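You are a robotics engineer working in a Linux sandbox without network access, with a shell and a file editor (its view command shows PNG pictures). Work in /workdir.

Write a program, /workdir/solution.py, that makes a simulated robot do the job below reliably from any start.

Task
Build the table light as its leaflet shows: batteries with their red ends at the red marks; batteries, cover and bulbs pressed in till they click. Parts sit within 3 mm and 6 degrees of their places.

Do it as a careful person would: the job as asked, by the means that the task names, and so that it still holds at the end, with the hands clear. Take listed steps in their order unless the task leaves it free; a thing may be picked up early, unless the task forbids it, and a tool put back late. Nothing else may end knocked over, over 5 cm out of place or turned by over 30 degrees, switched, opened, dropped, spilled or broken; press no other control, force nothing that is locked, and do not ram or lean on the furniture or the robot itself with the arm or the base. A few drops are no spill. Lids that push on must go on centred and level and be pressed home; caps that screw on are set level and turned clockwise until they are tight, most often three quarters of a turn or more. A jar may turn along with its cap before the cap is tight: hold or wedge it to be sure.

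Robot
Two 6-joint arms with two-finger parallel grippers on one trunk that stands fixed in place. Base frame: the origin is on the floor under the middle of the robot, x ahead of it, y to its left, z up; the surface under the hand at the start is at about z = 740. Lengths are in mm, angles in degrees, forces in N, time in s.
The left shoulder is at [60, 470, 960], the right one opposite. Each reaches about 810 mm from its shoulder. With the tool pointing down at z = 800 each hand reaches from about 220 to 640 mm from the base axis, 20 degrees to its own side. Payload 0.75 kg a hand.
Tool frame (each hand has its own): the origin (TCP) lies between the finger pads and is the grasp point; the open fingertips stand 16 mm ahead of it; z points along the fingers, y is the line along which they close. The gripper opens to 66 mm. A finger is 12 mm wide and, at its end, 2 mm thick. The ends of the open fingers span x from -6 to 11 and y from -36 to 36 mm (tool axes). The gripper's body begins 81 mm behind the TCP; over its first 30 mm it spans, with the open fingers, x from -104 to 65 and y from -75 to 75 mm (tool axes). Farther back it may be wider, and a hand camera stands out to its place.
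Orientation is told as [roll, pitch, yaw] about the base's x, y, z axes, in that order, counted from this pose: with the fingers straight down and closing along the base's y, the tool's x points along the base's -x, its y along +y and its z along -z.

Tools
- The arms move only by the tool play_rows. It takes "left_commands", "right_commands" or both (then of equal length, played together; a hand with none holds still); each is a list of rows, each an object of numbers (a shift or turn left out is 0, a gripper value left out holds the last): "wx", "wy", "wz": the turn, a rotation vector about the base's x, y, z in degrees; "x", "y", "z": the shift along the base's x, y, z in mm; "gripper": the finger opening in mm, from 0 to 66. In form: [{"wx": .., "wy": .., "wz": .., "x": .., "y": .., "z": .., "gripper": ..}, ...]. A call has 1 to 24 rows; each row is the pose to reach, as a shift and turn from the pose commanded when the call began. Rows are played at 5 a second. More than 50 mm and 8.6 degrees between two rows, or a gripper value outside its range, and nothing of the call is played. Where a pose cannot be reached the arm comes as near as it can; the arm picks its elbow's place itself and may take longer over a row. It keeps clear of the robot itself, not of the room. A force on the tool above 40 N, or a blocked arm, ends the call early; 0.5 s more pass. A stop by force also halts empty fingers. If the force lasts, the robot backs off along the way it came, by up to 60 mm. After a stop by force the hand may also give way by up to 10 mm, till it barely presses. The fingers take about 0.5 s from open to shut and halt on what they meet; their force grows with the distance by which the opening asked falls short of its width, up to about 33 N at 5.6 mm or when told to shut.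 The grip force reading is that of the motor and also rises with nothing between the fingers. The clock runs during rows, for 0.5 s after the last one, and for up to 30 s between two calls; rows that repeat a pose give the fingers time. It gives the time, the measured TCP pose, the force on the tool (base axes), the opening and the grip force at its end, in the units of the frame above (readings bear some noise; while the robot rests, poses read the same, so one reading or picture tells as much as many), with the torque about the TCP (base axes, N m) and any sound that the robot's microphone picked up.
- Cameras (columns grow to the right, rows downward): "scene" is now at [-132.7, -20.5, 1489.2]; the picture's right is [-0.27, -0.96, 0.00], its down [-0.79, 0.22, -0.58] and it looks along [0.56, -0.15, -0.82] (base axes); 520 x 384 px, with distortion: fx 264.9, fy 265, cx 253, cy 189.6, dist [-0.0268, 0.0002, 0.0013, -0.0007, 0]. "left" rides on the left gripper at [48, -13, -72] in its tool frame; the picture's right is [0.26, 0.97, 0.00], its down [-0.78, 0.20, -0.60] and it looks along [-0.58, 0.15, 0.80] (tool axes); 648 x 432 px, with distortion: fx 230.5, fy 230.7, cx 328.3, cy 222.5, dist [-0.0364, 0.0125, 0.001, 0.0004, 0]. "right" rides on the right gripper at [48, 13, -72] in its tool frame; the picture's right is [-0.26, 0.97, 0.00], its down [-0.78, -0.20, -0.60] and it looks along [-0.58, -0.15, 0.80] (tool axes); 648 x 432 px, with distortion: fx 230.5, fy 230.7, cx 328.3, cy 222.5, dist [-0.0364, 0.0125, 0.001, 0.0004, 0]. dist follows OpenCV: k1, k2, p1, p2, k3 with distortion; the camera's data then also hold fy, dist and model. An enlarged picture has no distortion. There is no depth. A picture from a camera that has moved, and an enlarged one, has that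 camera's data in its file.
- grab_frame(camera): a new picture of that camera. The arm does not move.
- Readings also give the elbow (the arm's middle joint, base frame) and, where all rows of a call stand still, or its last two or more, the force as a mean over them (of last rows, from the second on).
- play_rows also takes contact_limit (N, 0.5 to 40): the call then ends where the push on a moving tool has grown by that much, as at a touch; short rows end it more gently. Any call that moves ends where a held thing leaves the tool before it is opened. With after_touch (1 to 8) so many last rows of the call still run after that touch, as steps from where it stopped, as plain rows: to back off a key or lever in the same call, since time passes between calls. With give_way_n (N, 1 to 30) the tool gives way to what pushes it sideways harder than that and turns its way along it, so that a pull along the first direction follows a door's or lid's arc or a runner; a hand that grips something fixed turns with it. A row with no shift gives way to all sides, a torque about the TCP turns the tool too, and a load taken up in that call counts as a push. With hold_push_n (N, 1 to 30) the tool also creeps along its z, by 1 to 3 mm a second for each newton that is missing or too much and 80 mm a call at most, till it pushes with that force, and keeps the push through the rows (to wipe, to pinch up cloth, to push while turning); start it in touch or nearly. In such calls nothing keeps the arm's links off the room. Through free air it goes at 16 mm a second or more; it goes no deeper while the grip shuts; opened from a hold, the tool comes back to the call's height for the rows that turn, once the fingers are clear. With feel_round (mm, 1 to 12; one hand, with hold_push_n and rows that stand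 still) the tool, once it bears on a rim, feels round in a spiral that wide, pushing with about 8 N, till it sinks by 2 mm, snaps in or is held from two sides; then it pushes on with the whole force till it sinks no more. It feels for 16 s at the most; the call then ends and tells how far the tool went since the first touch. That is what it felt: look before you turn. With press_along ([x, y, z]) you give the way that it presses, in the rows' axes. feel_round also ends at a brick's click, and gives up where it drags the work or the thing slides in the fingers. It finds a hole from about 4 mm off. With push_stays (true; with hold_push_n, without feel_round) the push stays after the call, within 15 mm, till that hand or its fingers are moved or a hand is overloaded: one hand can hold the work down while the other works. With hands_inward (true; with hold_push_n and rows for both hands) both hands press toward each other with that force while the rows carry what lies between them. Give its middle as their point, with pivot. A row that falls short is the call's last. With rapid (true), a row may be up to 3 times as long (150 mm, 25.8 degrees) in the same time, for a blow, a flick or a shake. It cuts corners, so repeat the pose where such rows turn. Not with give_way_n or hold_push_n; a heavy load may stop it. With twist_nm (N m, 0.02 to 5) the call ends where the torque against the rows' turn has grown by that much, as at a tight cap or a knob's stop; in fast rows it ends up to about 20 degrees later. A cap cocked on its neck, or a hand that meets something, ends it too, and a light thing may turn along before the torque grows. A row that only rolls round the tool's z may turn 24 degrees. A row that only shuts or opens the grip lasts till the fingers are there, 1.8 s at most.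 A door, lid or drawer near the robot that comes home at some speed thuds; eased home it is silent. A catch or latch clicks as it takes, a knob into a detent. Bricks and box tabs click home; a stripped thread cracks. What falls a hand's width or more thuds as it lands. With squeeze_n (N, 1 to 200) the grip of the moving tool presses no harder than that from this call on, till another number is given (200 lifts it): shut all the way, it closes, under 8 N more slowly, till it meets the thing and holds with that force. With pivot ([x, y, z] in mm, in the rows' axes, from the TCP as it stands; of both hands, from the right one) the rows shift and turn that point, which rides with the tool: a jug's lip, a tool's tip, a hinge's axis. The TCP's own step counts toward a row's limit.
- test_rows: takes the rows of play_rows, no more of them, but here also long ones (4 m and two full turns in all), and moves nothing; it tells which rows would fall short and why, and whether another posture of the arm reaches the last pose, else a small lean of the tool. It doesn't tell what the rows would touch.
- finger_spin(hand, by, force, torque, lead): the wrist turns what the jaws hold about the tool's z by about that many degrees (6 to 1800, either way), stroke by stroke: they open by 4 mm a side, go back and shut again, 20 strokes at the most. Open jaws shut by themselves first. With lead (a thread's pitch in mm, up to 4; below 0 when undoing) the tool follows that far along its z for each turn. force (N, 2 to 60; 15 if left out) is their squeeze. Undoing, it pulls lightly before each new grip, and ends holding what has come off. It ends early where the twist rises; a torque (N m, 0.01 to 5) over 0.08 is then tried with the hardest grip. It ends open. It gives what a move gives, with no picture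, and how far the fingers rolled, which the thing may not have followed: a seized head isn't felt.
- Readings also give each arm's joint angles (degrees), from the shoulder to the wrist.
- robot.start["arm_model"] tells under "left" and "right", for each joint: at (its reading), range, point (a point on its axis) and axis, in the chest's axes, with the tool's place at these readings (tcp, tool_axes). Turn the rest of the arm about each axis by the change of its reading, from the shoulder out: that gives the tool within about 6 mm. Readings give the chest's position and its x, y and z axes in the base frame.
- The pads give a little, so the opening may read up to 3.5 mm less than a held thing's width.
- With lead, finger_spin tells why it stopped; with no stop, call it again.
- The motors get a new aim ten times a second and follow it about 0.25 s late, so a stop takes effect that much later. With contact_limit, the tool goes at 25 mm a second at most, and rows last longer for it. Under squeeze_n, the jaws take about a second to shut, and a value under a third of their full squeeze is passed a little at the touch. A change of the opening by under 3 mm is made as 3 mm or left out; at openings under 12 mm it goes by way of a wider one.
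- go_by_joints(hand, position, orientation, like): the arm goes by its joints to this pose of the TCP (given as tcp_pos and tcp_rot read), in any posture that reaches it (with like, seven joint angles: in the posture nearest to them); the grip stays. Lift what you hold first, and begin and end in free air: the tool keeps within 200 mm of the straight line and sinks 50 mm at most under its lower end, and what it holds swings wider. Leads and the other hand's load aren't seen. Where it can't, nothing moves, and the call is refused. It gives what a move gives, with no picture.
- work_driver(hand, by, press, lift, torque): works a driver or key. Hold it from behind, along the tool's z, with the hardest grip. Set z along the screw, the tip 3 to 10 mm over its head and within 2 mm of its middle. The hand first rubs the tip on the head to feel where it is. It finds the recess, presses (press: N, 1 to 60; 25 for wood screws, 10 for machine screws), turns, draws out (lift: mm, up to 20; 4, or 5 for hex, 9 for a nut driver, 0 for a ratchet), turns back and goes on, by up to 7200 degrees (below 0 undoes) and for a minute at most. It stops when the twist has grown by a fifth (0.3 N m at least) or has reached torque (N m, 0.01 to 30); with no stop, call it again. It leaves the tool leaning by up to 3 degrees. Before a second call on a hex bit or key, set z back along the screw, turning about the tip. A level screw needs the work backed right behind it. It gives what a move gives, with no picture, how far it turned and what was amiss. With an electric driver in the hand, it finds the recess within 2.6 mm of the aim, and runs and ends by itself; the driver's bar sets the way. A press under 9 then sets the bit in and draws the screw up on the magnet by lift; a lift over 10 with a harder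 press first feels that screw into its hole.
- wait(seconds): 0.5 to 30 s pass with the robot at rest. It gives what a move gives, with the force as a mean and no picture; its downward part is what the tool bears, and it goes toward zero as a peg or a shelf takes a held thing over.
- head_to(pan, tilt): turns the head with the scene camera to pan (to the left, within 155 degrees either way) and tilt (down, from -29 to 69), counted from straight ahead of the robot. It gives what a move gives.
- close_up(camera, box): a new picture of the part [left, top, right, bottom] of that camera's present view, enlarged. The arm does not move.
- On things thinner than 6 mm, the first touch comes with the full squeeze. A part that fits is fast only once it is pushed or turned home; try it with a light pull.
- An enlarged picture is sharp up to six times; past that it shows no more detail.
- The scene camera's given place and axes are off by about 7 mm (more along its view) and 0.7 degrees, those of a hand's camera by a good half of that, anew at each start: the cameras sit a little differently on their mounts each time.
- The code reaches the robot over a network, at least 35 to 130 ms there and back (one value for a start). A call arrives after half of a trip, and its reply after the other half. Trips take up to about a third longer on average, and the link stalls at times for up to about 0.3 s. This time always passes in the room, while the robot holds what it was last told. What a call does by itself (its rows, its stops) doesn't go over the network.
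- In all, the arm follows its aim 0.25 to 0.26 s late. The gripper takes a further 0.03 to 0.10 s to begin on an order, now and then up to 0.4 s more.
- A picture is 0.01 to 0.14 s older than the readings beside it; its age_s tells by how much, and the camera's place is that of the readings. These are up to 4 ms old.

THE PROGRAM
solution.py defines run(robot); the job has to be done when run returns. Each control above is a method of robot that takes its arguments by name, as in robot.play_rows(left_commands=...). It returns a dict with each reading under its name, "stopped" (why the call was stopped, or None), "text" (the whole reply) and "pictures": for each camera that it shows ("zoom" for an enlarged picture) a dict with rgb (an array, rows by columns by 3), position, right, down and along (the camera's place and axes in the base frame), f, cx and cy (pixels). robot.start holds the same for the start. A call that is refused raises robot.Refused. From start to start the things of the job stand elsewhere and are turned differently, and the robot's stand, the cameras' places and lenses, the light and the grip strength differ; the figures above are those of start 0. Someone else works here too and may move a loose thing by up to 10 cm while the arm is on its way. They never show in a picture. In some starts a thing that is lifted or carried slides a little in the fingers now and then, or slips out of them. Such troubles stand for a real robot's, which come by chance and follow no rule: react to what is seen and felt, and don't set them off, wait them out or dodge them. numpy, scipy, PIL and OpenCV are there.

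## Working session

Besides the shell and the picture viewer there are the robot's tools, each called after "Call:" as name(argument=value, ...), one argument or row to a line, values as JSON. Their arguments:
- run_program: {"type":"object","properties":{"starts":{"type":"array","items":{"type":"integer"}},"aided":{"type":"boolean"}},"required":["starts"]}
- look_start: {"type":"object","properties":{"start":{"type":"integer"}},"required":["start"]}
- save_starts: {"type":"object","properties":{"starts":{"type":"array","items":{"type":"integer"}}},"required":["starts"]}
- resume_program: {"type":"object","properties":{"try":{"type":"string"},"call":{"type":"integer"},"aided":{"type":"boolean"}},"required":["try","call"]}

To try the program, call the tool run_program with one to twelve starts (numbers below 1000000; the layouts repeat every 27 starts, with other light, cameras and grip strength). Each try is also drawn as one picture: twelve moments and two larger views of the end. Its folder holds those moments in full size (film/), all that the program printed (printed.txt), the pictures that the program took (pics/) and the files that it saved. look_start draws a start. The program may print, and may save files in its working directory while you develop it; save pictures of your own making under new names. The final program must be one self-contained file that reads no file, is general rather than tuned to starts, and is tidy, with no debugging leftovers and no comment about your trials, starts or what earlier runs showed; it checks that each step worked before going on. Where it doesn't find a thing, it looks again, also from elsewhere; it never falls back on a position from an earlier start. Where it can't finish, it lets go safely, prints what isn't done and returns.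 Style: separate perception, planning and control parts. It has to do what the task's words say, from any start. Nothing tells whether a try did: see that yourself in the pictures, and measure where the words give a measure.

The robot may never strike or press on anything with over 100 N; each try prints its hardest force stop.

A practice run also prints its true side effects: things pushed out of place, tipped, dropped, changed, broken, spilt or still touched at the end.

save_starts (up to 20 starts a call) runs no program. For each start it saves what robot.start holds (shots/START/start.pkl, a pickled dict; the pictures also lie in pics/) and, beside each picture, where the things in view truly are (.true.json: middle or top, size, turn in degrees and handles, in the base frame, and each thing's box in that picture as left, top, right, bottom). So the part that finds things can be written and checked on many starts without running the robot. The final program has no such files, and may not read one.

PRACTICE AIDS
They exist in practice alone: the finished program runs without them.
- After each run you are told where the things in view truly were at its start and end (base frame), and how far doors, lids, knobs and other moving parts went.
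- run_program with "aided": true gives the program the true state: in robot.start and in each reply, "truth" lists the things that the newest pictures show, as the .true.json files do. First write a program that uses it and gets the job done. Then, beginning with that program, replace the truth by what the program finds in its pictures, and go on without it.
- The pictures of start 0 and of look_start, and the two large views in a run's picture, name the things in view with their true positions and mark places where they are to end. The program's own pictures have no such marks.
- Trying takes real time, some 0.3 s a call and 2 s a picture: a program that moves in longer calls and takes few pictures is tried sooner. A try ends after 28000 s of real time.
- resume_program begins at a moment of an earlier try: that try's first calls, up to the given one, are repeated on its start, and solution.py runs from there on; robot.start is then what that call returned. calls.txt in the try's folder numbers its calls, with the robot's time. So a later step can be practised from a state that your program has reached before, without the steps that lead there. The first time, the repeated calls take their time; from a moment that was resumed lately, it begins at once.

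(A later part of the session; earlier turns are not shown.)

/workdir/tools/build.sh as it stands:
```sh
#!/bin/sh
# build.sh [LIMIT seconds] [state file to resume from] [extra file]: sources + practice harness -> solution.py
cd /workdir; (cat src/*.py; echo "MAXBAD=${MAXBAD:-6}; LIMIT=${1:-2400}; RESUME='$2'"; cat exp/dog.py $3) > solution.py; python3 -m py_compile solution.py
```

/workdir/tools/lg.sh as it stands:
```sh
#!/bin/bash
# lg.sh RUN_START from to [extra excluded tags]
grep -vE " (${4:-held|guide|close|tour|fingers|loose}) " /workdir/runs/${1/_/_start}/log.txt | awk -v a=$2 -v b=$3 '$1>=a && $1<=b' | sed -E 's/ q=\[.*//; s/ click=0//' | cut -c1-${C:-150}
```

Call:
resume_program(
  try="030_start22",
  call=171,
  aided=true,
)

```text
start 22: the program did not end by itself; ended at 722 s after 394 calls; force stops 0; side effects: light bulb4 is still touched; picture: runs/031_start22/film.png
truly, at the start (base frame, mm): table light base middle [492.0, -82.0, 761.0], turned 87.0 degrees; short stem middle [542.0, 237.0, 778.0], turned -31.0 degrees; red shade middle [529.0, -300.0, 768.0], turned -36.0 degrees; medium stem middle [512.0, 67.0, 774.0], turned -31.0 degrees; yellow shade middle [665.0, -367.0, 768.0], turned -73.0 degrees; tall stem middle [440.0, 282.0, 799.0], turned 90.0 degrees; green shade middle [602.0, -262.0, 768.0], turned 112.0 degrees; medium stem middle [440.0, 138.0, 789.0], turned 90.0 degrees; purple shade middle [583.0, -386.0, 768.0], turned -139.0 degrees; short stem middle [377.0, 182.0, 770.0], turned -157.0 degrees; blue shade middle [490.0, -424.0, 768.0], turned -73.0 degrees; push-in bulb middle [656.0, 194.0, 755.0], turned -131.0 degrees; push-in bulb middle [371.0, 229.0, 747.0], turned -164.0 degrees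; push-in bulb middle [420.0, 383.0, 747.0], turned -104.0 degrees; push-in bulb middle [394.0, 75.0, 747.0], turned -46.0 degrees; battery middle [688.0, 374.0, 747.0], turned 158.0 degrees
truly, at the end (base frame, mm): table light base middle [460.0, -80.0, 761.0], turned 100.0 degrees; short stem middle [415.0, 13.0, 782.0], turned 59.0 degrees; red shade middle [529.0, -300.0, 768.0], turned -36.0 degrees; medium stem middle [441.0, -135.0, 792.0], turned 157.0 degrees; yellow shade middle [665.0, -367.0, 768.0], turned -73.0 degrees; tall stem middle [433.0, -85.0, 802.0], turned -59.0 degrees; green shade middle [447.0, -257.0, 768.0], turned -158.0 degrees; medium stem middle [424.0, -36.0, 792.0], turned -19.0 degrees; purple shade middle [583.0, -386.0, 768.0], turned -139.0 degrees; short stem middle [450.0, -184.0, 782.0], turned 113.0 degrees; blue shade middle [490.0, -424.0, 768.0], turned -73.0 degrees; push-in bulb middle [655.0, 194.0, 755.0], turned -133.0 degrees; push-in bulb middle [441.0, -135.0, 844.0], turned 26.0 degrees; push-in bulb middle [420.0, 383.0, 747.0], turned -104.0 degrees; push-in bulb middle [394.0, 75.0, 747.0], turned -46.0 degrees; push-in bulb middle [475.0, 252.0, 800.0], turned 120.0 degrees
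stem: not found where it was
the fingers met something on the way down
bulb: no click here, so it is tried elsewhere
the fingers met something on the way down
watchdog kill
```

```bash
cd /workdir; C=170 tools/lg.sh 031_22 0 60 'tour|fingers|close'; grep -E "MOVE|TROUBLE|mat |top|seated|retaken|search" runs/031_start22/log.txt | cut -c1-170
```

```text
1 c171 0s MOVE part=cover at=[674 -233 758] arm=right cost=1.90 to=[489 -74 770] seat=True
4 c173 240s loose share=1.00 n=174 like=1.00
5 c173 240s inspect d=[-0.6 -1.0 0.6 0.7 -1.1 -0.0] over=0.68 grip=[0.0 18.0 0.0] w=29.00 open=41.00 cost=2.37
12 c180 248s grip miss=[1.1 -0.1 1.2 0.3 -0.6 0.9] width=29.40 f=[-11.9 -3.4 2.5] ff=33.20
14 c182 250s held share=0.95 n=117 d=[0.9 0.4 -1.5 3.1 -1.4 1.2] w=29.40
17 c184 252s held share=0.94 n=118 d=[-0.0 -0.2 -0.1 1.8 0.0 0.6] w=29.40
18 c184 252s guide share=0.76 n=178 d=[-0.8 -0.0 0.4 0.0 -0.1 0.1]
20 c186 254s held share=0.94 n=118 d=[-0.1 -0.0 -0.0 0.4 0.1 0.2] w=29.40
21 c186 254s guide share=0.75 n=158 d=[-0.1 -0.0 0.6 -0.0 -0.0 -0.0]
32 c195 263s lined miss=[0.1 -0.0 14.6 0.5 0.0 0.5] f=[-3.3 -2.5 0.6]
34 c197 265s enter N=3.00 miss=[0.9 0.3 7.9 0.5 -0.2 0.5] f=[-2.7 -1.4 1.5]
35 c198 267s press N=6.54 miss=[0.3 0.1 2.0 0.5 0.2 0.3] f=[-2.9 -2.9 9.4] w=29.00
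36 c199 268s heard what=snap
37 c199 268s press N=14.72 miss=[0.3 -0.4 0.6 0.5 0.4 0.4] f=[-5.4 -4.0 18.6] click=1 w=29.00
38 c213 276s base share=0.89 place=[461.9 -78.5 100]
39 c213 276s MOVE part=stem at=[545 239 778] arm=left cost=0.16 to=[418 15.0 752] seat=True
42 c215 286s loose share=0.82 n=159 like=1.02
43 c215 286s inspect d=[-1.1 -0.5 -0.0 -0.1 0.8 0.0] over=-0.76 grip=[0.0 -25 0.0] w=39.00 open=51.00 cost=0.36
50 c222 295s grip miss=[-0.5 0.5 -0.5 -0.1 0.6 -0.9] width=37.40 f=[-7.2 2.2 1.8] ff=32.90
52 c224 296s held share=0.76 n=144 d=[-0.1 0.3 0.0 -0.3 -0.2 0.1] w=37.40
55 c227 303s held share=0.86 n=144 d=[-0.0 0.0 0.2 0.1 0.2 -0.0] w=37.40
56 c227 303s guide share=0.85 n=192 d=[-1.1 -0.7 1.6 0.0 -0.3 -0.2]
58 c229 304s held share=0.83 n=144 d=[-0.0 0.0 0.0 0.0 -0.1 -0.0] w=37.40
59 c229 304s guide share=0.80 n=172 d=[0.0 -0.3 1.8 0.0 -0.1 0.0]
1 c171 0s MOVE part=cover at=[674 -233 758] arm=right cost=1.90 to=[489 -74 770] seat=True
39 c213 276s MOVE part=stem at=[545 239 778] arm=left cost=0.16 to=[418 15.0 752] seat=True
78 c244 322s seated off=[-0.0 3.1 16.7 0.2 0.1 0.0] home=False f=[-1.8 3.0 -0.2] slid=0.00 lowest=16.31
97 c257 334s seated off=[1.4 -0.2 -0.8 0.2 -0.6 0.0] home=True f=[0.7 -0.2 -0.6] slid=0.80 lowest=-0.78
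102 c260 338s MOVE part=stem at=[379 184 770] arm=right cost=1.26 to=[451 -183 752] seat=True
136 c286 378s seated off=[0.7 -1.4 -0.2 -0.5 0.1 -0.0] home=True f=[-1.0 -1.7 -1.4] slid=0.52 lowest=-0.62
141 c289 382s MOVE part=stem at=[442 140 789] arm=left cost=0.12 to=[426 -35 752] seat=True
171 c312 414s seated off=[1.0 -2.3 -0.9 -0.9 -0.0 -0.0] home=True f=[5.0 -6.8 1.9] slid=0.81 lowest=-0.99
176 c315 418s MOVE part=stem at=[514 69 774] arm=right cost=2.24 to=[443 -133 752] seat=True
183 c320 429s TROUBLE why=stem: not found where it was
188 c333 437s search missing={} doubtful=red sh[ 531. -299.]0.54 bulb[524. 292.]0.54 bulb[373. 230.]0.53
189 c333 437s MOVE part=stem at=[443 284 799] arm=left cost=0.26 to=[435 -84 752] seat=True
222 c358 471s seated off=[0.3 -0.9 -0.8 -0.1 -0.2 0.0] home=True f=[-2.0 2.7 -1.1] slid=0.59 lowest=-0.69
227 c361 475s MOVE part=stem at=[488 77 759] arm=left cost=8.92 to=[478 201 772] seat=False
256 c390 511s MOVE part=stem at=[478 161 781] arm=left cost=4.40 to=[443 140 749] seat=False
289 c414 541s seated off=[-0.3 0.8 0.0 0.1 0.0 -0.0] home=True f=[1.5 -2.0 -3.3] slid=0.00 lowest=-0.04
294 c417 544s MOVE part=stem at=[443 140 789] arm=right cost=0.83 to=[443 -134 752] seat=True
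310 c435 570s TROUBLE why=the fingers met something on the way down
312 c446 574s MOVE part=stem at=[438 139 787] arm=right cost=1.25 to=[444 -133 752] seat=True
342 c467 602s seated off=[-0.3 0.4 -0.2 0.2 0.2 0.0] home=True f=[-0.1 0.7 -0.7] slid=0.22 lowest=-0.32
348 c481 610s MOVE part=bulb at=[373 230 747] arm=left cost=2.09 to=[435 -84 844] seat=True
384 c509 652s seated off=[-4.1 0.7 0.7 0.7 4.0 -0.0] home=True f=[-1.0 1.0 0.7] slid=0.00 lowest=0.94
385 c510 654s TROUBLE why=bulb: no click here, so it is tried elsewhere
410 c531 678s MOVE part=bulb at=[632 348 747] arm=left cost=5.44 to=[435 -85 844] seat=True
422 c541 694s TROUBLE why=the fingers met something on the way down
424 c552 697s MOVE part=bulb at=[630 346 747] arm=left cost=5.49 to=[490 265 773] seat=False
```

```bash
cd /workdir && MAXBAD=12 tools/build.sh 4800 && cp solution.py /tmp/sol_032.py && rm -rf /tmp/src_032 && cp -r src /tmp/src_032 && df -h /workdir | tail -1 && du -sh runs
```

```text
/dev/vda        252G   12G   70G  15% /
11G	runs
```

Call:
run_program(
  starts=[58,67,71,50,28,30,32,34,35,36,42,47],
  aided=true,
)

```text
start 58: the program ran to its end; ended at 1650 s after 1285 calls; force stops 1, the hardest at 42 N; side effects: light bulb3 is still touched; picture: runs/032_start58/film.png
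truly, at the start (base frame, mm): table light base middle [543.0, -33.0, 761.0], turned 94.0 degrees; short stem middle [303.0, 256.0, 779.0], turned 86.0 degrees; red shade middle [400.0, -403.0, 768.0], turned -147.0 degrees; medium stem middle [223.0, 309.0, 780.0], turned 89.0 degrees; yellow shade middle [519.0, -313.0, 768.0], turned -26.0 degrees; tall stem middle [420.0, 159.0, 798.0], turned 88.0 degrees; green shade middle [335.0, -424.0, 768.0], turned -60.0 degrees; medium stem middle [250.0, 195.0, 788.0], turned -122.0 degrees; purple shade middle [223.0, -244.0, 765.0], turned -175.0 degrees; short stem middle [222.0, 137.0, 770.0], turned -90.0 degrees; blue shade middle [351.0, -287.0, 768.0], turned -140.0 degrees; push-in bulb middle [518.0, 145.0, 755.0], turned -99.0 degrees; push-in bulb middle [425.0, 335.0, 755.0], turned 136.0 degrees; push-in bulb middle [560.0, 152.0, 755.0], turned 46.0 degrees; push-in bulb middle [485.0, 245.0, 755.0], turned -85.0 degrees; push-in bulb middle [399.0, 212.0, 755.0], turned 101.0 degrees
truly, at the end (base frame, mm): table light base middle [330.0, -32.0, 761.0], turned 77.0 degrees; short stem middle [326.0, 72.0, 782.0], turned -98.0 degrees; red shade middle [400.0, -403.0, 768.0], turned -147.0 degrees; medium stem middle [315.0, 23.0, 792.0], turned 134.0 degrees; yellow shade middle [519.0, -313.0, 768.0], turned -26.0 degrees; tall stem middle [303.0, -25.0, 802.0], turned 75.0 degrees; green shade middle [335.0, -424.0, 768.0], turned -60.0 degrees; medium stem middle [321.0, -65.0, 883.0], turned 23.0 degrees; purple shade middle [223.0, -244.0, 765.0], turned -175.0 degrees; short stem middle [280.0, -123.0, 782.0], turned -64.0 degrees; blue shade middle [281.0, -342.0, 768.0], turned -139.0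 degrees; push-in bulb middle [502.0, 128.0, 755.0], turned -128.0 degrees; push-in bulb middle [272.0, 108.0, 747.0], turned 36.0 degrees; push-in bulb middle [650.0, 197.0, 747.0], turned 0.0 degrees; push-in bulb middle [302.0, -17.0, 884.0], turned -156.0 degrees; push-in bulb middle [400.0, 212.0, 755.0], turned 34.0 degrees
the left arm stopped: stopped in row 8 (left hand): the held thing left the tool; the commanded pose is now the measured one
bulb: no click here, so it is tried elsewhere
the left arm stopped: stopped in row 2 (left hand): the held thing left the tool; the commanded pose is now the measured one
bulb: no click here, so it is tried elsewhere
stem: not found where it was
bulb: it does not come down here, so it is tried elsewhere
the left arm stopped: stopped in row 1 (left hand): the held thing left the tool; the commanded pose is now the measured one
stem: not found where it was
A stem has left its place.
the grip missed
stem: not found where it was
A stem has left its place.
stem: not found where it was
the grip missed
the right arm stopped: stopped in row 4 (right hand): the force on the tool passed its limit at 42 N (the readings are from after the stop); the commanded pose is now the measured one
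bulb: not found where it was
A stem has left its place.
A stem has left its place.
stem: not found where it was
too many troubles

start 67: the program ran to its end; ended at 1094 s after 817 calls; force stops 0; side effects: none; picture: runs/032_start67/film.png
truly, at the start (base frame, mm): table light base middle [517.0, 48.0, 761.0], turned 145.0 degrees; short stem middle [273.0, 345.0, 770.0], turned -69.0 degrees; red shade middle [268.0, -354.0, 764.0], turned 140.0 degrees; medium stem middle [441.0, 376.0, 788.0], turned 168.0 degrees; yellow shade middle [304.0, -279.0, 768.0], turned -119.0 degrees; tall stem middle [342.0, 383.0, 799.0], turned 90.0 degrees; green shade middle [375.0, -236.0, 768.0], turned 140.0 degrees; medium stem middle [394.0, 166.0, 757.0], turned 178.0 degrees; purple shade middle [572.0, -240.0, 768.0], turned 19.0 degrees; short stem middle [465.0, 444.0, 770.0], turned -135.0 degrees; blue shade middle [569.0, -318.0, 768.0], turned -92.0 degrees; push-in bulb middle [610.0, 204.0, 755.0], turned -166.0 degrees; push-in bulb middle [289.0, 407.0, 755.0], turned -139.0 degrees; push-in bulb middle [582.0, 253.0, 755.0], turned -76.0 degrees; battery middle [485.0, 457.0, 751.0], turned -112.0 degrees; battery middle [283.0, 172.0, 747.0], turned -167.0 degrees
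truly, at the end (base frame, mm): table light base middle [464.0, -16.0, 761.0], turned -174.0 degrees; short stem middle [368.0, -54.0, 782.0], turned 180.0 degrees; red shade middle [567.0, -34.0, 817.0], turned -10.0 degrees; medium stem middle [517.0, -39.0, 792.0], turned -103.0 degrees; yellow shade middle [517.0, -39.0, 837.0], turned -37.0 degrees; tall stem middle [467.0, -44.0, 802.0], turned -159.0 degrees; green shade middle [468.0, -44.0, 857.0], turned 10.0 degrees; medium stem middle [417.0, -49.0, 792.0], turned -79.0 degrees; purple shade middle [417.0, -50.0, 837.0], turned -1.0 degrees; short stem middle [567.0, -34.0, 782.0], turned 70.0 degrees; blue shade middle [369.0, -54.0, 817.0], turned -142.0 degrees; push-in bulb middle [567.0, -34.0, 824.0], turned 106.0 degrees; push-in bulb middle [467.0, -44.0, 864.0], turned 173.0 degrees; push-in bulb middle [417.0, -49.0, 844.0], turned 180.0 degrees; battery middle [490.0, 14.0, 780.0], turned -173.0 degrees; battery middle [433.0, 8.0, 781.0], turned -175.0 degrees
the grip missed
stem: not found where it was
stem: not found where it was
bulb: no click here, so it is tried elsewhere
The light is built.

start 71: the program ran to its end; ended at 1115 s after 847 calls; force stops 0; side effects: none; picture: runs/032_start71/film.png
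truly, at the start (base frame, mm): table light base middle [459.0, -67.0, 761.0], turned 171.0 degrees; short stem middle [257.0, 312.0, 778.0], turned 40.0 degrees; red shade middle [264.0, -300.0, 768.0], turned 120.0 degrees; medium stem middle [225.0, 243.0, 780.0], turned 110.0 degrees; yellow shade middle [545.0, -361.0, 768.0], turned -104.0 degrees; tall stem middle [391.0, 193.0, 798.0], turned -80.0 degrees; green shade middle [224.0, -384.0, 765.0], turned 15.0 degrees; medium stem middle [482.0, 195.0, 788.0], turned -10.0 degrees; purple shade middle [338.0, -487.0, 766.0], turned 133.0 degrees; short stem middle [396.0, 109.0, 778.0], turned 112.0 degrees; blue shade middle [340.0, -228.0, 768.0], turned -100.0 degrees; push-in bulb middle [451.0, 330.0, 755.0], turned 108.0 degrees; push-in bulb middle [244.0, 109.0, 755.0], turned 175.0 degrees; push-in bulb middle [600.0, 273.0, 747.0], turned 32.0 degrees; push-in bulb middle [545.0, 136.0, 755.0], turned 87.0 degrees; push-in bulb middle [579.0, 76.0, 747.0], turned -73.0 degrees
truly, at the end (base frame, mm): table light base middle [388.0, -2.0, 761.0], turned 172.0 degrees; short stem middle [285.0, -16.0, 782.0], turned 62.0 degrees; red shade middle [483.0, -43.0, 817.0], turned -40.0 degrees; medium stem middle [334.0, -23.0, 792.0], turned -89.0 degrees; yellow shade middle [433.0, -38.0, 837.0], turned 176.0 degrees; tall stem middle [384.0, -30.0, 802.0], turned -160.0 degrees; green shade middle [384.0, -30.0, 857.0], turned 167.0 degrees; medium stem middle [433.0, -37.0, 792.0], turned 80.0 degrees; purple shade middle [334.0, -24.0, 837.0], turned -138.0 degrees; short stem middle [483.0, -44.0, 782.0], turned 9.0 degrees; blue shade middle [285.0, -16.0, 817.0], turned 99.0 degrees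; push-in bulb middle [483.0, -44.0, 824.0], turned 68.0 degrees; push-in bulb middle [334.0, -23.0, 844.0], turned -134.0 degrees; push-in bulb middle [384.0, -30.0, 864.0], turned -58.0 degrees; push-in bulb middle [433.0, -37.0, 844.0], turned 78.0 degrees; push-in bulb middle [285.0, -16.0, 824.0], turned 124.0 degrees
bulb: no click here, so it is tried elsewhere
bulb: no click here, so it is tried elsewhere
bulb: no click here, so it is tried elsewhere
the fingers met something on the way down
The light is built.

start 50: the program ran to its end; ended at 1349 s after 1019 calls; force stops 0; side effects: none; picture: runs/032_start50/film.png
truly, at the start (base frame, mm): table light base middle [466.0, -57.0, 761.0], turned -9.0 degrees; short stem middle [506.0, 304.0, 778.0], turned -93.0 degrees; red shade middle [655.0, -290.0, 768.0], turned 100.0 degrees; medium stem middle [455.0, 246.0, 789.0], turned 90.0 degrees; yellow shade middle [551.0, -409.0, 768.0], turned -68.0 degrees; tall stem middle [342.0, 313.0, 798.0], turned -127.0 degrees; green shade middle [621.0, -401.0, 768.0], turned -31.0 degrees; medium stem middle [620.0, 91.0, 788.0], turned 95.0 degrees; purple shade middle [396.0, -328.0, 768.0], turned 32.0 degrees; short stem middle [673.0, 303.0, 778.0], turned 20.0 degrees; blue shade middle [327.0, -398.0, 764.0], turned 159.0 degrees; push-in bulb middle [478.0, 90.0, 755.0], turned 177.0 degrees; push-in bulb middle [502.0, 250.0, 755.0], turned -134.0 degrees; push-in bulb middle [560.0, 220.0, 755.0], turned -162.0 degrees; push-in bulb middle [423.0, 69.0, 747.0], turned -102.0 degrees; push-in bulb middle [575.0, 277.0, 755.0], turned -153.0 degrees
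truly, at the end (base frame, mm): table light base middle [444.0, -31.0, 761.0], turned -11.0 degrees; short stem middle [548.0, -23.0, 782.0], turned -36.0 degrees; red shade middle [655.0, -290.0, 768.0], turned 100.0 degrees; medium stem middle [401.0, 6.0, 792.0], turned -150.0 degrees; yellow shade middle [551.0, -409.0, 768.0], turned -68.0 degrees; tall stem middle [450.0, -4.0, 802.0], turned -17.0 degrees; green shade middle [621.0, -401.0, 768.0], turned -31.0 degrees; medium stem middle [499.0, -13.0, 792.0], turned 75.0 degrees; purple shade middle [396.0, -328.0, 768.0], turned 32.0 degrees; short stem middle [511.0, 207.0, 762.0], turned -42.0 degrees; blue shade middle [327.0, -398.0, 764.0], turned 159.0 degrees; push-in bulb middle [526.0, 171.0, 776.0], turned -11.0 degrees; push-in bulb middle [499.0, -13.0, 844.0], turned 58.0 degrees; push-in bulb middle [450.0, -4.0, 864.0], turned 133.0 degrees; push-in bulb middle [401.0, 6.0, 844.0], turned -18.0 degrees; push-in bulb middle [548.0, -23.0, 824.0], turned 86.0 degrees
bulb: no click here, so it is tried elsewhere
bulb: no click here, so it is tried elsewhere
bulb: no click here, so it is tried elsewhere
the fingers met something on the way down
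the fingers met something on the way down
the fingers met something on the way down
the grip missed
bulb: not found where it was
the left arm stopped: stopped in row 3 (left hand): the held thing left the tool; the commanded pose is now the measured one
stem: not found where it was
A stem has left its place.
the stem is gone
no way is found to bring a stem to its place
stem: not found where it was
A stem has left its place.
the stem is gone
bulb: it did not stay where it was put
the fingers met something on the way down
too many troubles

start 28: the program ran to its end; ended at 1724 s after 1323 calls; force stops 0; side effects: none; picture: runs/032_start28/film.png
truly, at the start (base frame, mm): table light base middle [369.0, -32.0, 761.0], turned 170.0 degrees; short stem middle [234.0, 139.0, 758.0], turned 85.0 degrees; red shade middle [228.0, -379.0, 764.0], turned 170.0 degrees; medium stem middle [553.0, 124.0, 788.0], turned 159.0 degrees; yellow shade middle [402.0, -321.0, 768.0], turned -98.0 degrees; tall stem middle [290.0, 282.0, 799.0], turned 90.0 degrees; green shade middle [577.0, -215.0, 765.0], turned 61.0 degrees; medium stem middle [223.0, 316.0, 780.0], turned 175.0 degrees; purple shade middle [219.0, -277.0, 764.0], turned 59.0 degrees; short stem middle [481.0, 192.0, 778.0], turned 17.0 degrees; blue shade middle [406.0, -395.0, 768.0], turned -90.0 degrees; push-in bulb middle [336.0, 327.0, 755.0], turned 92.0 degrees; push-in bulb middle [454.0, 65.0, 747.0], turned -68.0 degrees; push-in bulb middle [246.0, 65.0, 747.0], turned 174.0 degrees; push-in bulb middle [361.0, 94.0, 755.0], turned -122.0 degrees; push-in bulb middle [496.0, 355.0, 747.0], turned 17.0 degrees
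truly, at the end (base frame, mm): table light base middle [368.0, -34.0, 761.0], turned 170.0 degrees; short stem middle [462.0, -78.0, 782.0], turned 23.0 degrees; red shade middle [462.0, -77.0, 817.0], turned 132.0 degrees; medium stem middle [413.0, -70.0, 792.0], turned 150.0 degrees; yellow shade middle [412.0, -70.0, 837.0], turned 154.0 degrees; tall stem middle [364.0, -61.0, 802.0], turned -149.0 degrees; green shade middle [365.0, -61.0, 857.0], turned 20.0 degrees; medium stem middle [314.0, -53.0, 792.0], turned -35.0 degrees; purple shade middle [314.0, -53.0, 837.0], turned -104.0 degrees; short stem middle [265.0, -45.0, 782.0], turned -3.0 degrees; blue shade middle [265.0, -45.0, 817.0], turned 0.0 degrees; push-in bulb middle [462.0, -78.0, 824.0], turned -39.0 degrees; push-in bulb middle [413.0, -70.0, 844.0], turned -131.0 degrees; push-in bulb middle [364.0, -61.0, 864.0], turned 42.0 degrees; push-in bulb middle [314.0, -53.0, 844.0], turned 53.0 degrees; battery middle [345.0, -2.0, 781.0], turned 171.0 degrees
bulb: no click here, so it is tried elsewhere
the left arm stopped: stopped in row 2 (left hand): the held thing left the tool; the commanded pose is now the measured one
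the left arm stopped: stopped in row 3 (left hand): the held thing left the tool; the commanded pose is now the measured one
bulb: no click here, so it is tried elsewhere
the right arm stopped: stopped in row 3 (right hand): the held thing left the tool; the commanded pose is now the measured one
bulb: no click here, so it is tried elsewhere
the grip missed
the left arm stopped: stopped in row 1 (left hand): the held thing left the tool; the commanded pose is now the measured one
the right arm stopped: stopped in row 3 (right hand): the held thing left the tool; the commanded pose is now the measured one
the right arm stopped: stopped in row 3 (right hand): the held thing left the tool; the commanded pose is now the measured one
bulb: no click here, so it is tried elsewhere
the fingers met something on the way down
the fingers met something on the way down
the fingers met something on the way down
the fingers met something on the way down
the fingers met something on the way down
The light is built.

start 30: the program ran to its end; ended at 1253 s after 919 calls; force stops 0; side effects: none; picture: runs/032_start30/film.png
truly, at the start (base frame, mm): table light base middle [558.0, 10.0, 761.0], turned -179.0 degrees; short stem middle [572.0, 350.0, 778.0], turned 93.0 degrees; red shade middle [398.0, -278.0, 768.0], turned -132.0 degrees; medium stem middle [328.0, 445.0, 780.0], turned 69.0 degrees; yellow shade middle [651.0, -137.0, 768.0], turned 14.0 degrees; tall stem middle [325.0, 321.0, 790.0], turned 150.0 degrees; green shade middle [465.0, -274.0, 768.0], turned -100.0 degrees; medium stem middle [409.0, 215.0, 789.0], turned 92.0 degrees; purple shade middle [526.0, -115.0, 768.0], turned 21.0 degrees; short stem middle [420.0, 152.0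, 758.0], turned -14.0 degrees; blue shade middle [394.0, -142.0, 768.0], turned -32.0 degrees; push-in bulb middle [676.0, 391.0, 755.0], turned -49.0 degrees; push-in bulb middle [586.0, 227.0, 755.0], turned -77.0 degrees; push-in bulb middle [558.0, 414.0, 755.0], turned -124.0 degrees; push-in bulb middle [649.0, 336.0, 755.0], turned 153.0 degrees; push-in bulb middle [512.0, 218.0, 755.0], turned 127.0 degrees
truly, at the end (base frame, mm): table light base middle [491.0, 30.0, 761.0], turned -163.0 degrees; short stem middle [404.0, -26.0, 782.0], turned 6.0 degrees; red shade middle [594.0, 32.0, 817.0], turned 75.0 degrees; medium stem middle [451.0, -11.0, 792.0], turned 165.0 degrees; yellow shade middle [547.0, 17.0, 837.0], turned 41.0 degrees; tall stem middle [499.0, 3.0, 802.0], turned 61.0 degrees; green shade middle [500.0, 3.0, 857.0], turned 161.0 degrees; medium stem middle [547.0, 17.0, 792.0], turned 3.0 degrees; purple shade middle [452.0, -11.0, 837.0], turned 1.0 degrees; short stem middle [595.0, 32.0, 782.0], turned -32.0 degrees; blue shade middle [404.0, -25.0, 817.0], turned 38.0 degrees; push-in bulb middle [595.0, 32.0, 824.0], turned 93.0 degrees; push-in bulb middle [451.0, -11.0, 844.0], turned -147.0 degrees; push-in bulb middle [499.0, 3.0, 864.0], turned 173.0 degrees; push-in bulb middle [547.0, 17.0, 844.0], turned 102.0 degrees; push-in bulb middle [404.0, -26.0, 824.0], turned -172.0 degrees
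bulb: no click here, so it is tried elsewhere
bulb: out of reach where it is
the fingers met something on the way down
bulb: it does not go in
The light is built.

start 32: the program ran to its end; ended at 1103 s after 850 calls; force stops 0; side effects: none; picture: runs/032_start32/film.png
truly, at the start (base frame, mm): table light base middle [453.0, -20.0, 761.0], turned -23.0 degrees; short stem middle [261.0, 329.0, 778.0], turned -129.0 degrees; red shade middle [351.0, -295.0, 768.0], turned -9.0 degrees; medium stem middle [427.0, 118.0, 780.0], turned -9.0 degrees; yellow shade middle [533.0, -345.0, 768.0], turned 169.0 degrees; tall stem middle [493.0, 434.0, 754.0], turned -5.0 degrees; green shade middle [277.0, -383.0, 768.0], turned -45.0 degrees; medium stem middle [232.0, 126.0, 780.0], turned -115.0 degrees; purple shade middle [350.0, -411.0, 768.0], turned -50.0 degrees; short stem middle [499.0, 225.0, 778.0], turned 64.0 degrees; blue shade middle [561.0, -248.0, 768.0], turned 110.0 degrees; push-in bulb middle [419.0, 370.0, 755.0], turned 113.0 degrees; push-in bulb middle [540.0, 163.0, 755.0], turned -158.0 degrees; push-in bulb middle [559.0, 268.0, 755.0], turned 81.0 degrees; push-in bulb middle [253.0, 219.0, 755.0], turned 173.0 degrees; battery middle [587.0, 215.0, 755.0], turned 2.0 degrees
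truly, at the end (base frame, mm): table light base middle [451.0, -19.0, 761.0], turned -23.0 degrees; short stem middle [370.0, 45.0, 782.0], turned 7.0 degrees; red shade middle [370.0, 45.0, 817.0], turned 73.0 degrees; medium stem middle [416.0, 26.0, 792.0], turned 71.0 degrees; yellow shade middle [417.0, 26.0, 837.0], turned -120.0 degrees; tall stem middle [462.0, 6.0, 802.0], turned -154.0 degrees; green shade middle [462.0, 7.0, 857.0], turned 76.0 degrees; medium stem middle [508.0, -13.0, 792.0], turned 6.0 degrees; purple shade middle [507.0, -14.0, 837.0], turned 51.0 degrees; short stem middle [554.0, -33.0, 782.0], turned 125.0 degrees; blue shade middle [554.0, -33.0, 817.0], turned -139.0 degrees; push-in bulb middle [416.0, 26.0, 844.0], turned 80.0 degrees; push-in bulb middle [462.0, 6.0, 864.0], turned -171.0 degrees; push-in bulb middle [508.0, -13.0, 844.0], turned 88.0 degrees; push-in bulb middle [370.0, 45.0, 824.0], turned -178.0 degrees; battery middle [467.0, -55.0, 781.0], turned -23.0 degrees
the left arm stopped: stopped in row 3 (left hand): the held thing left the tool; the commanded pose is now the measured one
bulb: no click here, so it is tried elsewhere
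the left arm stopped: stopped in row 2 (left hand): the held thing left the tool; the commanded pose is now the measured one
bulb: no click here, so it is tried elsewhere
The light is built.

start 34: the program ran to its end; ended at 975 s after 748 calls; force stops 0; side effects: none; picture: runs/032_start34/film.png
truly, at the start (base frame, mm): table light base middle [398.0, -21.0, 761.0], turned 54.0 degrees; short stem middle [391.0, 230.0, 778.0], turned 16.0 degrees; red shade middle [434.0, -194.0, 768.0], turned 44.0 degrees; medium stem middle [226.0, 359.0, 780.0], turned -85.0 degrees; yellow shade middle [529.0, -334.0, 768.0], turned 62.0 degrees; tall stem middle [608.0, 277.0, 785.0], turned 15.0 degrees; green shade middle [342.0, -225.0, 768.0], turned -24.0 degrees; medium stem middle [224.0, 141.0, 780.0], turned 134.0 degrees; purple shade middle [219.0, -328.0, 764.0], turned -88.0 degrees; short stem middle [514.0, 240.0, 778.0], turned -21.0 degrees; blue shade middle [357.0, -395.0, 768.0], turned -139.0 degrees; push-in bulb middle [479.0, 365.0, 755.0], turned -131.0 degrees; push-in bulb middle [389.0, 368.0, 755.0], turned 161.0 degrees; push-in bulb middle [290.0, 332.0, 768.0], turned -71.0 degrees; push-in bulb middle [484.0, 307.0, 755.0], turned -162.0 degrees; push-in bulb middle [538.0, 395.0, 751.0], turned 112.0 degrees
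truly, at the end (base frame, mm): table light base middle [397.0, -20.0, 761.0], turned 54.0 degrees; short stem middle [434.0, 77.0, 782.0], turned -33.0 degrees; red shade middle [316.0, -84.0, 817.0], turned 163.0 degrees; medium stem middle [404.0, 37.0, 792.0], turned -44.0 degrees; yellow shade middle [345.0, -44.0, 837.0], turned 163.0 degrees; tall stem middle [375.0, -4.0, 802.0], turned -109.0 degrees; green shade middle [375.0, -3.0, 857.0], turned 98.0 degrees; purple shade middle [405.0, 37.0, 837.0], turned 150.0 degrees; short stem middle [315.0, -84.0, 782.0], turned -125.0 degrees; blue shade middle [434.0, 77.0, 817.0], turned 32.0 degrees; push-in bulb middle [315.0, -84.0, 824.0], turned 126.0 degrees; push-in bulb middle [404.0, 37.0, 844.0], turned 71.0 degrees; push-in bulb middle [375.0, -4.0, 864.0], turned 29.0 degrees; push-in bulb middle [345.0, -44.0, 844.0], turned 139.0 degrees; battery middle [436.0, -13.0, 780.0], turned 54.0 degrees; battery middle [402.0, -59.0, 781.0], turned 54.0 degrees
the left arm stopped: stopped in row 7 (left hand): the held thing left the tool; the commanded pose is now the measured one
stem: not found where it was
base: not found where it was
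bulb: no click here, so it is tried elsewhere
bulb: no click here, so it is tried elsewhere
stem: not found where it was
stem: not found where it was
The light is built.

start 35: the program ran to its end; ended at 1464 s after 1074 calls; force stops 0; side effects: none; picture: runs/032_start35/film.png
truly, at the start (base frame, mm): table light base middle [356.0, 19.0, 761.0], turned -162.0 degrees; short stem middle [247.0, 172.0, 770.0], turned -43.0 degrees; red shade middle [224.0, -147.0, 764.0], turned -179.0 degrees; medium stem middle [432.0, 217.0, 765.0], turned -106.0 degrees; yellow shade middle [530.0, -211.0, 768.0], turned 111.0 degrees; tall stem middle [245.0, 407.0, 798.0], turned -180.0 degrees; green shade middle [404.0, -300.0, 768.0], turned 44.0 degrees; medium stem middle [221.0, 244.0, 780.0], turned 131.0 degrees; purple shade middle [474.0, -284.0, 768.0], turned -79.0 degrees; short stem middle [506.0, 298.0, 778.0], turned 163.0 degrees; blue shade middle [482.0, -117.0, 768.0], turned 89.0 degrees; push-in bulb middle [500.0, 422.0, 755.0], turned -76.0 degrees; push-in bulb middle [397.0, 431.0, 755.0], turned -102.0 degrees; push-in bulb middle [307.0, 171.0, 747.0], turned 174.0 degrees; push-in bulb middle [399.0, 318.0, 755.0], turned -131.0 degrees; push-in bulb middle [533.0, 345.0, 755.0], turned -5.0 degrees
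truly, at the end (base frame, mm): table light base middle [355.0, 21.0, 761.0], turned -161.0 degrees; red shade middle [460.0, 27.0, 817.0], turned 22.0 degrees; medium stem middle [317.0, -22.0, 792.0], turned 45.0 degrees; yellow shade middle [412.0, 10.0, 837.0], turned 140.0 degrees; tall stem middle [364.0, -5.0, 802.0], turned 101.0 degrees; green shade middle [364.0, -6.0, 857.0], turned 151.0 degrees; purple shade middle [317.0, -22.0, 837.0], turned 151.0 degrees; short stem middle [269.0, -37.0, 782.0], turned -27.0 degrees; blue shade middle [269.0, -37.0, 817.0], turned 79.0 degrees; push-in bulb middle [317.0, -22.0, 844.0], turned 27.0 degrees; push-in bulb middle [364.0, -5.0, 864.0], turned 62.0 degrees; push-in bulb middle [411.0, 10.0, 844.0], turned 39.0 degrees; push-in bulb middle [269.0, -37.0, 824.0], turned 100.0 degrees; battery middle [374.0, 56.0, 780.0], turned -161.0 degrees; battery middle [320.0, 38.0, 780.0], turned -162.0 degrees; battery cover middle [347.0, 47.0, 781.0], turned -161.0 degrees
bulb: no click here, so it is tried elsewhere
the left arm stopped: stopped in row 3 (left hand): the held thing left the tool; the commanded pose is now the measured one
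bulb: no click here, so it is tried elsewhere
stem: not found where it was
A stem has left its place.
stem: not found where it was
stem: not found where it was
bulb: not found where it was
bulb: no click here, so it is tried elsewhere
the fingers met something on the way down
The light is built.

start 36: the program ran to its end; ended at 1325 s after 1003 calls; force stops 0; side effects: none; picture: runs/032_start36/film.png
truly, at the start (base frame, mm): table light base middle [372.0, -22.0, 761.0], turned -140.0 degrees; short stem middle [241.0, 259.0, 778.0], turned -58.0 degrees; red shade middle [351.0, -395.0, 768.0], turned -34.0 degrees; medium stem middle [225.0, 361.0, 780.0], turned -26.0 degrees; yellow shade middle [228.0, -426.0, 764.0], turned 82.0 degrees; tall stem middle [400.0, 295.0, 798.0], turned -71.0 degrees; green shade middle [450.0, -276.0, 768.0], turned -172.0 degrees; medium stem middle [484.0, 219.0, 788.0], turned -3.0 degrees; purple shade middle [553.0, -182.0, 768.0], turned 65.0 degrees; short stem middle [227.0, 156.0, 770.0], turned 84.0 degrees; blue shade middle [441.0, -390.0, 768.0], turned 80.0 degrees; push-in bulb middle [456.0, 426.0, 747.0], turned -54.0 degrees; push-in bulb middle [344.0, 145.0, 755.0], turned 47.0 degrees; push-in bulb middle [504.0, 157.0, 755.0], turned 139.0 degrees; push-in bulb middle [480.0, 406.0, 747.0], turned -53.0 degrees; push-in bulb middle [582.0, 112.0, 747.0], turned 124.0 degrees
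truly, at the end (base frame, mm): table light base middle [368.0, -21.0, 761.0], turned -141.0 degrees; short stem middle [464.0, 21.0, 782.0], turned 23.0 degrees; red shade middle [464.0, 21.0, 817.0], turned -113.0 degrees; medium stem middle [347.0, -74.0, 792.0], turned 14.0 degrees; yellow shade middle [425.0, -12.0, 837.0], turned -89.0 degrees; tall stem middle [386.0, -43.0, 802.0], turned -52.0 degrees; green shade middle [386.0, -43.0, 857.0], turned 90.0 degrees; medium stem middle [425.0, -11.0, 792.0], turned 18.0 degrees; purple shade middle [347.0, -75.0, 837.0], turned 75.0 degrees; short stem middle [308.0, -106.0, 782.0], turned -176.0 degrees; blue shade middle [309.0, -105.0, 817.0], turned -11.0 degrees; push-in bulb middle [464.0, 21.0, 824.0], turned -25.0 degrees; push-in bulb middle [425.0, -11.0, 844.0], turned 115.0 degrees; push-in bulb middle [386.0, -43.0, 864.0], turned 68.0 degrees; push-in bulb middle [308.0, -106.0, 824.0], turned -172.0 degrees; battery cover middle [352.0, 0.0, 781.0], turned -142.0 degrees
bulb: no click here, so it is tried elsewhere
bulb: no click here, so it is tried elsewhere
bulb: no click here, so it is tried elsewhere
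bulb: no click here, so it is tried elsewhere
the fingers met something on the way down
the fingers met something on the way down
the fingers met something on the way down
The light is built.

start 42: the program ran to its end; ended at 1914 s after 1359 calls; force stops 0; side effects: none; picture: runs/032_start42/film.png
truly, at the start (base frame, mm): table light base middle [411.0, 31.0, 761.0], turned 160.0 degrees; short stem middle [452.0, 244.0, 778.0], turned 83.0 degrees; red shade middle [456.0, -344.0, 768.0], turned 17.0 degrees; medium stem middle [309.0, 214.0, 788.0], turned -74.0 degrees; yellow shade middle [301.0, -149.0, 768.0], turned -163.0 degrees; tall stem middle [600.0, 350.0, 798.0], turned 94.0 degrees; green shade middle [461.0, -269.0, 768.0], turned 90.0 degrees; medium stem middle [514.0, 358.0, 788.0], turned -131.0 degrees; purple shade middle [269.0, -276.0, 764.0], turned 146.0 degrees; short stem middle [424.0, 181.0, 778.0], turned -7.0 degrees; blue shade middle [312.0, -385.0, 765.0], turned 125.0 degrees; push-in bulb middle [586.0, 418.0, 755.0], turned 106.0 degrees; push-in bulb middle [589.0, 196.0, 755.0], turned -127.0 degrees; push-in bulb middle [614.0, 306.0, 755.0], turned 54.0 degrees; push-in bulb middle [534.0, 237.0, 755.0], turned 87.0 degrees; push-in bulb middle [637.0, 161.0, 747.0], turned -17.0 degrees
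truly, at the end (base frame, mm): table light base middle [422.0, -33.0, 761.0], turned -175.0 degrees; short stem middle [324.0, -70.0, 782.0], turned -36.0 degrees; red shade middle [524.0, -52.0, 817.0], turned -89.0 degrees; medium stem middle [374.0, -65.0, 792.0], turned -154.0 degrees; yellow shade middle [301.0, -149.0, 768.0], turned -163.0 degrees; tall stem middle [424.0, -60.0, 802.0], turned 35.0 degrees; green shade middle [461.0, -269.0, 768.0], turned 90.0 degrees; medium stem middle [474.0, -56.0, 792.0], turned 117.0 degrees; purple shade middle [375.0, -64.0, 837.0], turned -23.0 degrees; short stem middle [523.0, -52.0, 782.0], turned 34.0 degrees; blue shade middle [324.0, -70.0, 817.0], turned -136.0 degrees; push-in bulb middle [523.0, -52.0, 824.0], turned 84.0 degrees; push-in bulb middle [474.0, -56.0, 844.0], turned 84.0 degrees; push-in bulb middle [424.0, -60.0, 864.0], turned 102.0 degrees; push-in bulb middle [374.0, -65.0, 844.0], turned -175.0 degrees; push-in bulb middle [324.0, -70.0, 824.0], turned -166.0 degrees
bulb: no click here, so it is tried elsewhere
bulb: no click here, so it is tried elsewhere
bulb: no click here, so it is tried elsewhere
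purple shade: it sits askew
A stem has left its place.
no way is found to bring a stem to its place
no way is found to bring a stem to its place
no way is found to bring a stem to its place
no way is found to bring a stem to its place
Stopped: too many attempts
Not done: stem, yellow shade, green shade, purple shade

start 47: the program ran to its end; ended at 19 s after 35 calls; force stops 0; side effects: none; picture: runs/032_start47/film.png
truly, at the start (base frame, mm): table light base middle [463.0, 24.0, 761.0], turned -157.0 degrees; short stem middle [299.0, 323.0, 778.0], turned 60.0 degrees; red shade middle [284.0, -185.0, 765.0], turned -92.0 degrees; medium stem middle [398.0, 172.0, 780.0], turned 74.0 degrees; yellow shade middle [436.0, -142.0, 768.0], turned -58.0 degrees; tall stem middle [530.0, 324.0, 798.0], turned -7.0 degrees; green shade middle [565.0, -125.0, 768.0], turned 46.0 degrees; medium stem middle [460.0, 318.0, 788.0], turned 83.0 degrees; purple shade middle [467.0, -347.0, 768.0], turned -84.0 degrees; short stem middle [530.0, 429.0, 778.0], turned 85.0 degrees; blue shade middle [375.0, -111.0, 764.0], turned 179.0 degrees; push-in bulb middle [602.0, 456.0, 747.0], turned 29.0 degrees; push-in bulb middle [264.0, 429.0, 747.0], turned -167.0 degrees; push-in bulb middle [532.0, 274.0, 755.0], turned -166.0 degrees; push-in bulb middle [522.0, 223.0, 755.0], turned -162.0 degrees; push-in bulb middle [445.0, 426.0, 755.0], turned -45.0 degrees
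truly, at the end (base frame, mm): table light base middle [463.0, 24.0, 761.0], turned -157.0 degrees; short stem middle [299.0, 323.0, 778.0], turned 60.0 degrees; red shade middle [284.0, -185.0, 765.0], turned -92.0 degrees; medium stem middle [398.0, 172.0, 780.0], turned 74.0 degrees; yellow shade middle [436.0, -142.0, 768.0], turned -58.0 degrees; tall stem middle [530.0, 324.0, 798.0], turned -7.0 degrees; green shade middle [565.0, -125.0, 768.0], turned 46.0 degrees; medium stem middle [460.0, 318.0, 788.0], turned 83.0 degrees; purple shade middle [467.0, -347.0, 768.0], turned -84.0 degrees; short stem middle [530.0, 429.0, 778.0], turned 85.0 degrees; blue shade middle [375.0, -111.0, 764.0], turned 179.0 degrees; push-in bulb middle [602.0, 456.0, 747.0], turned 29.0 degrees; push-in bulb middle [264.0, 429.0, 747.0], turned -167.0 degrees; push-in bulb middle [532.0, 274.0, 755.0], turned -166.0 degrees; push-in bulb middle [522.0, 223.0, 755.0], turned -162.0 degrees; push-in bulb middle [445.0, 426.0, 755.0], turned -45.0 degrees
Stopped: the base, the mats or the leaflet cannot be made out
Not done: the whole light
```

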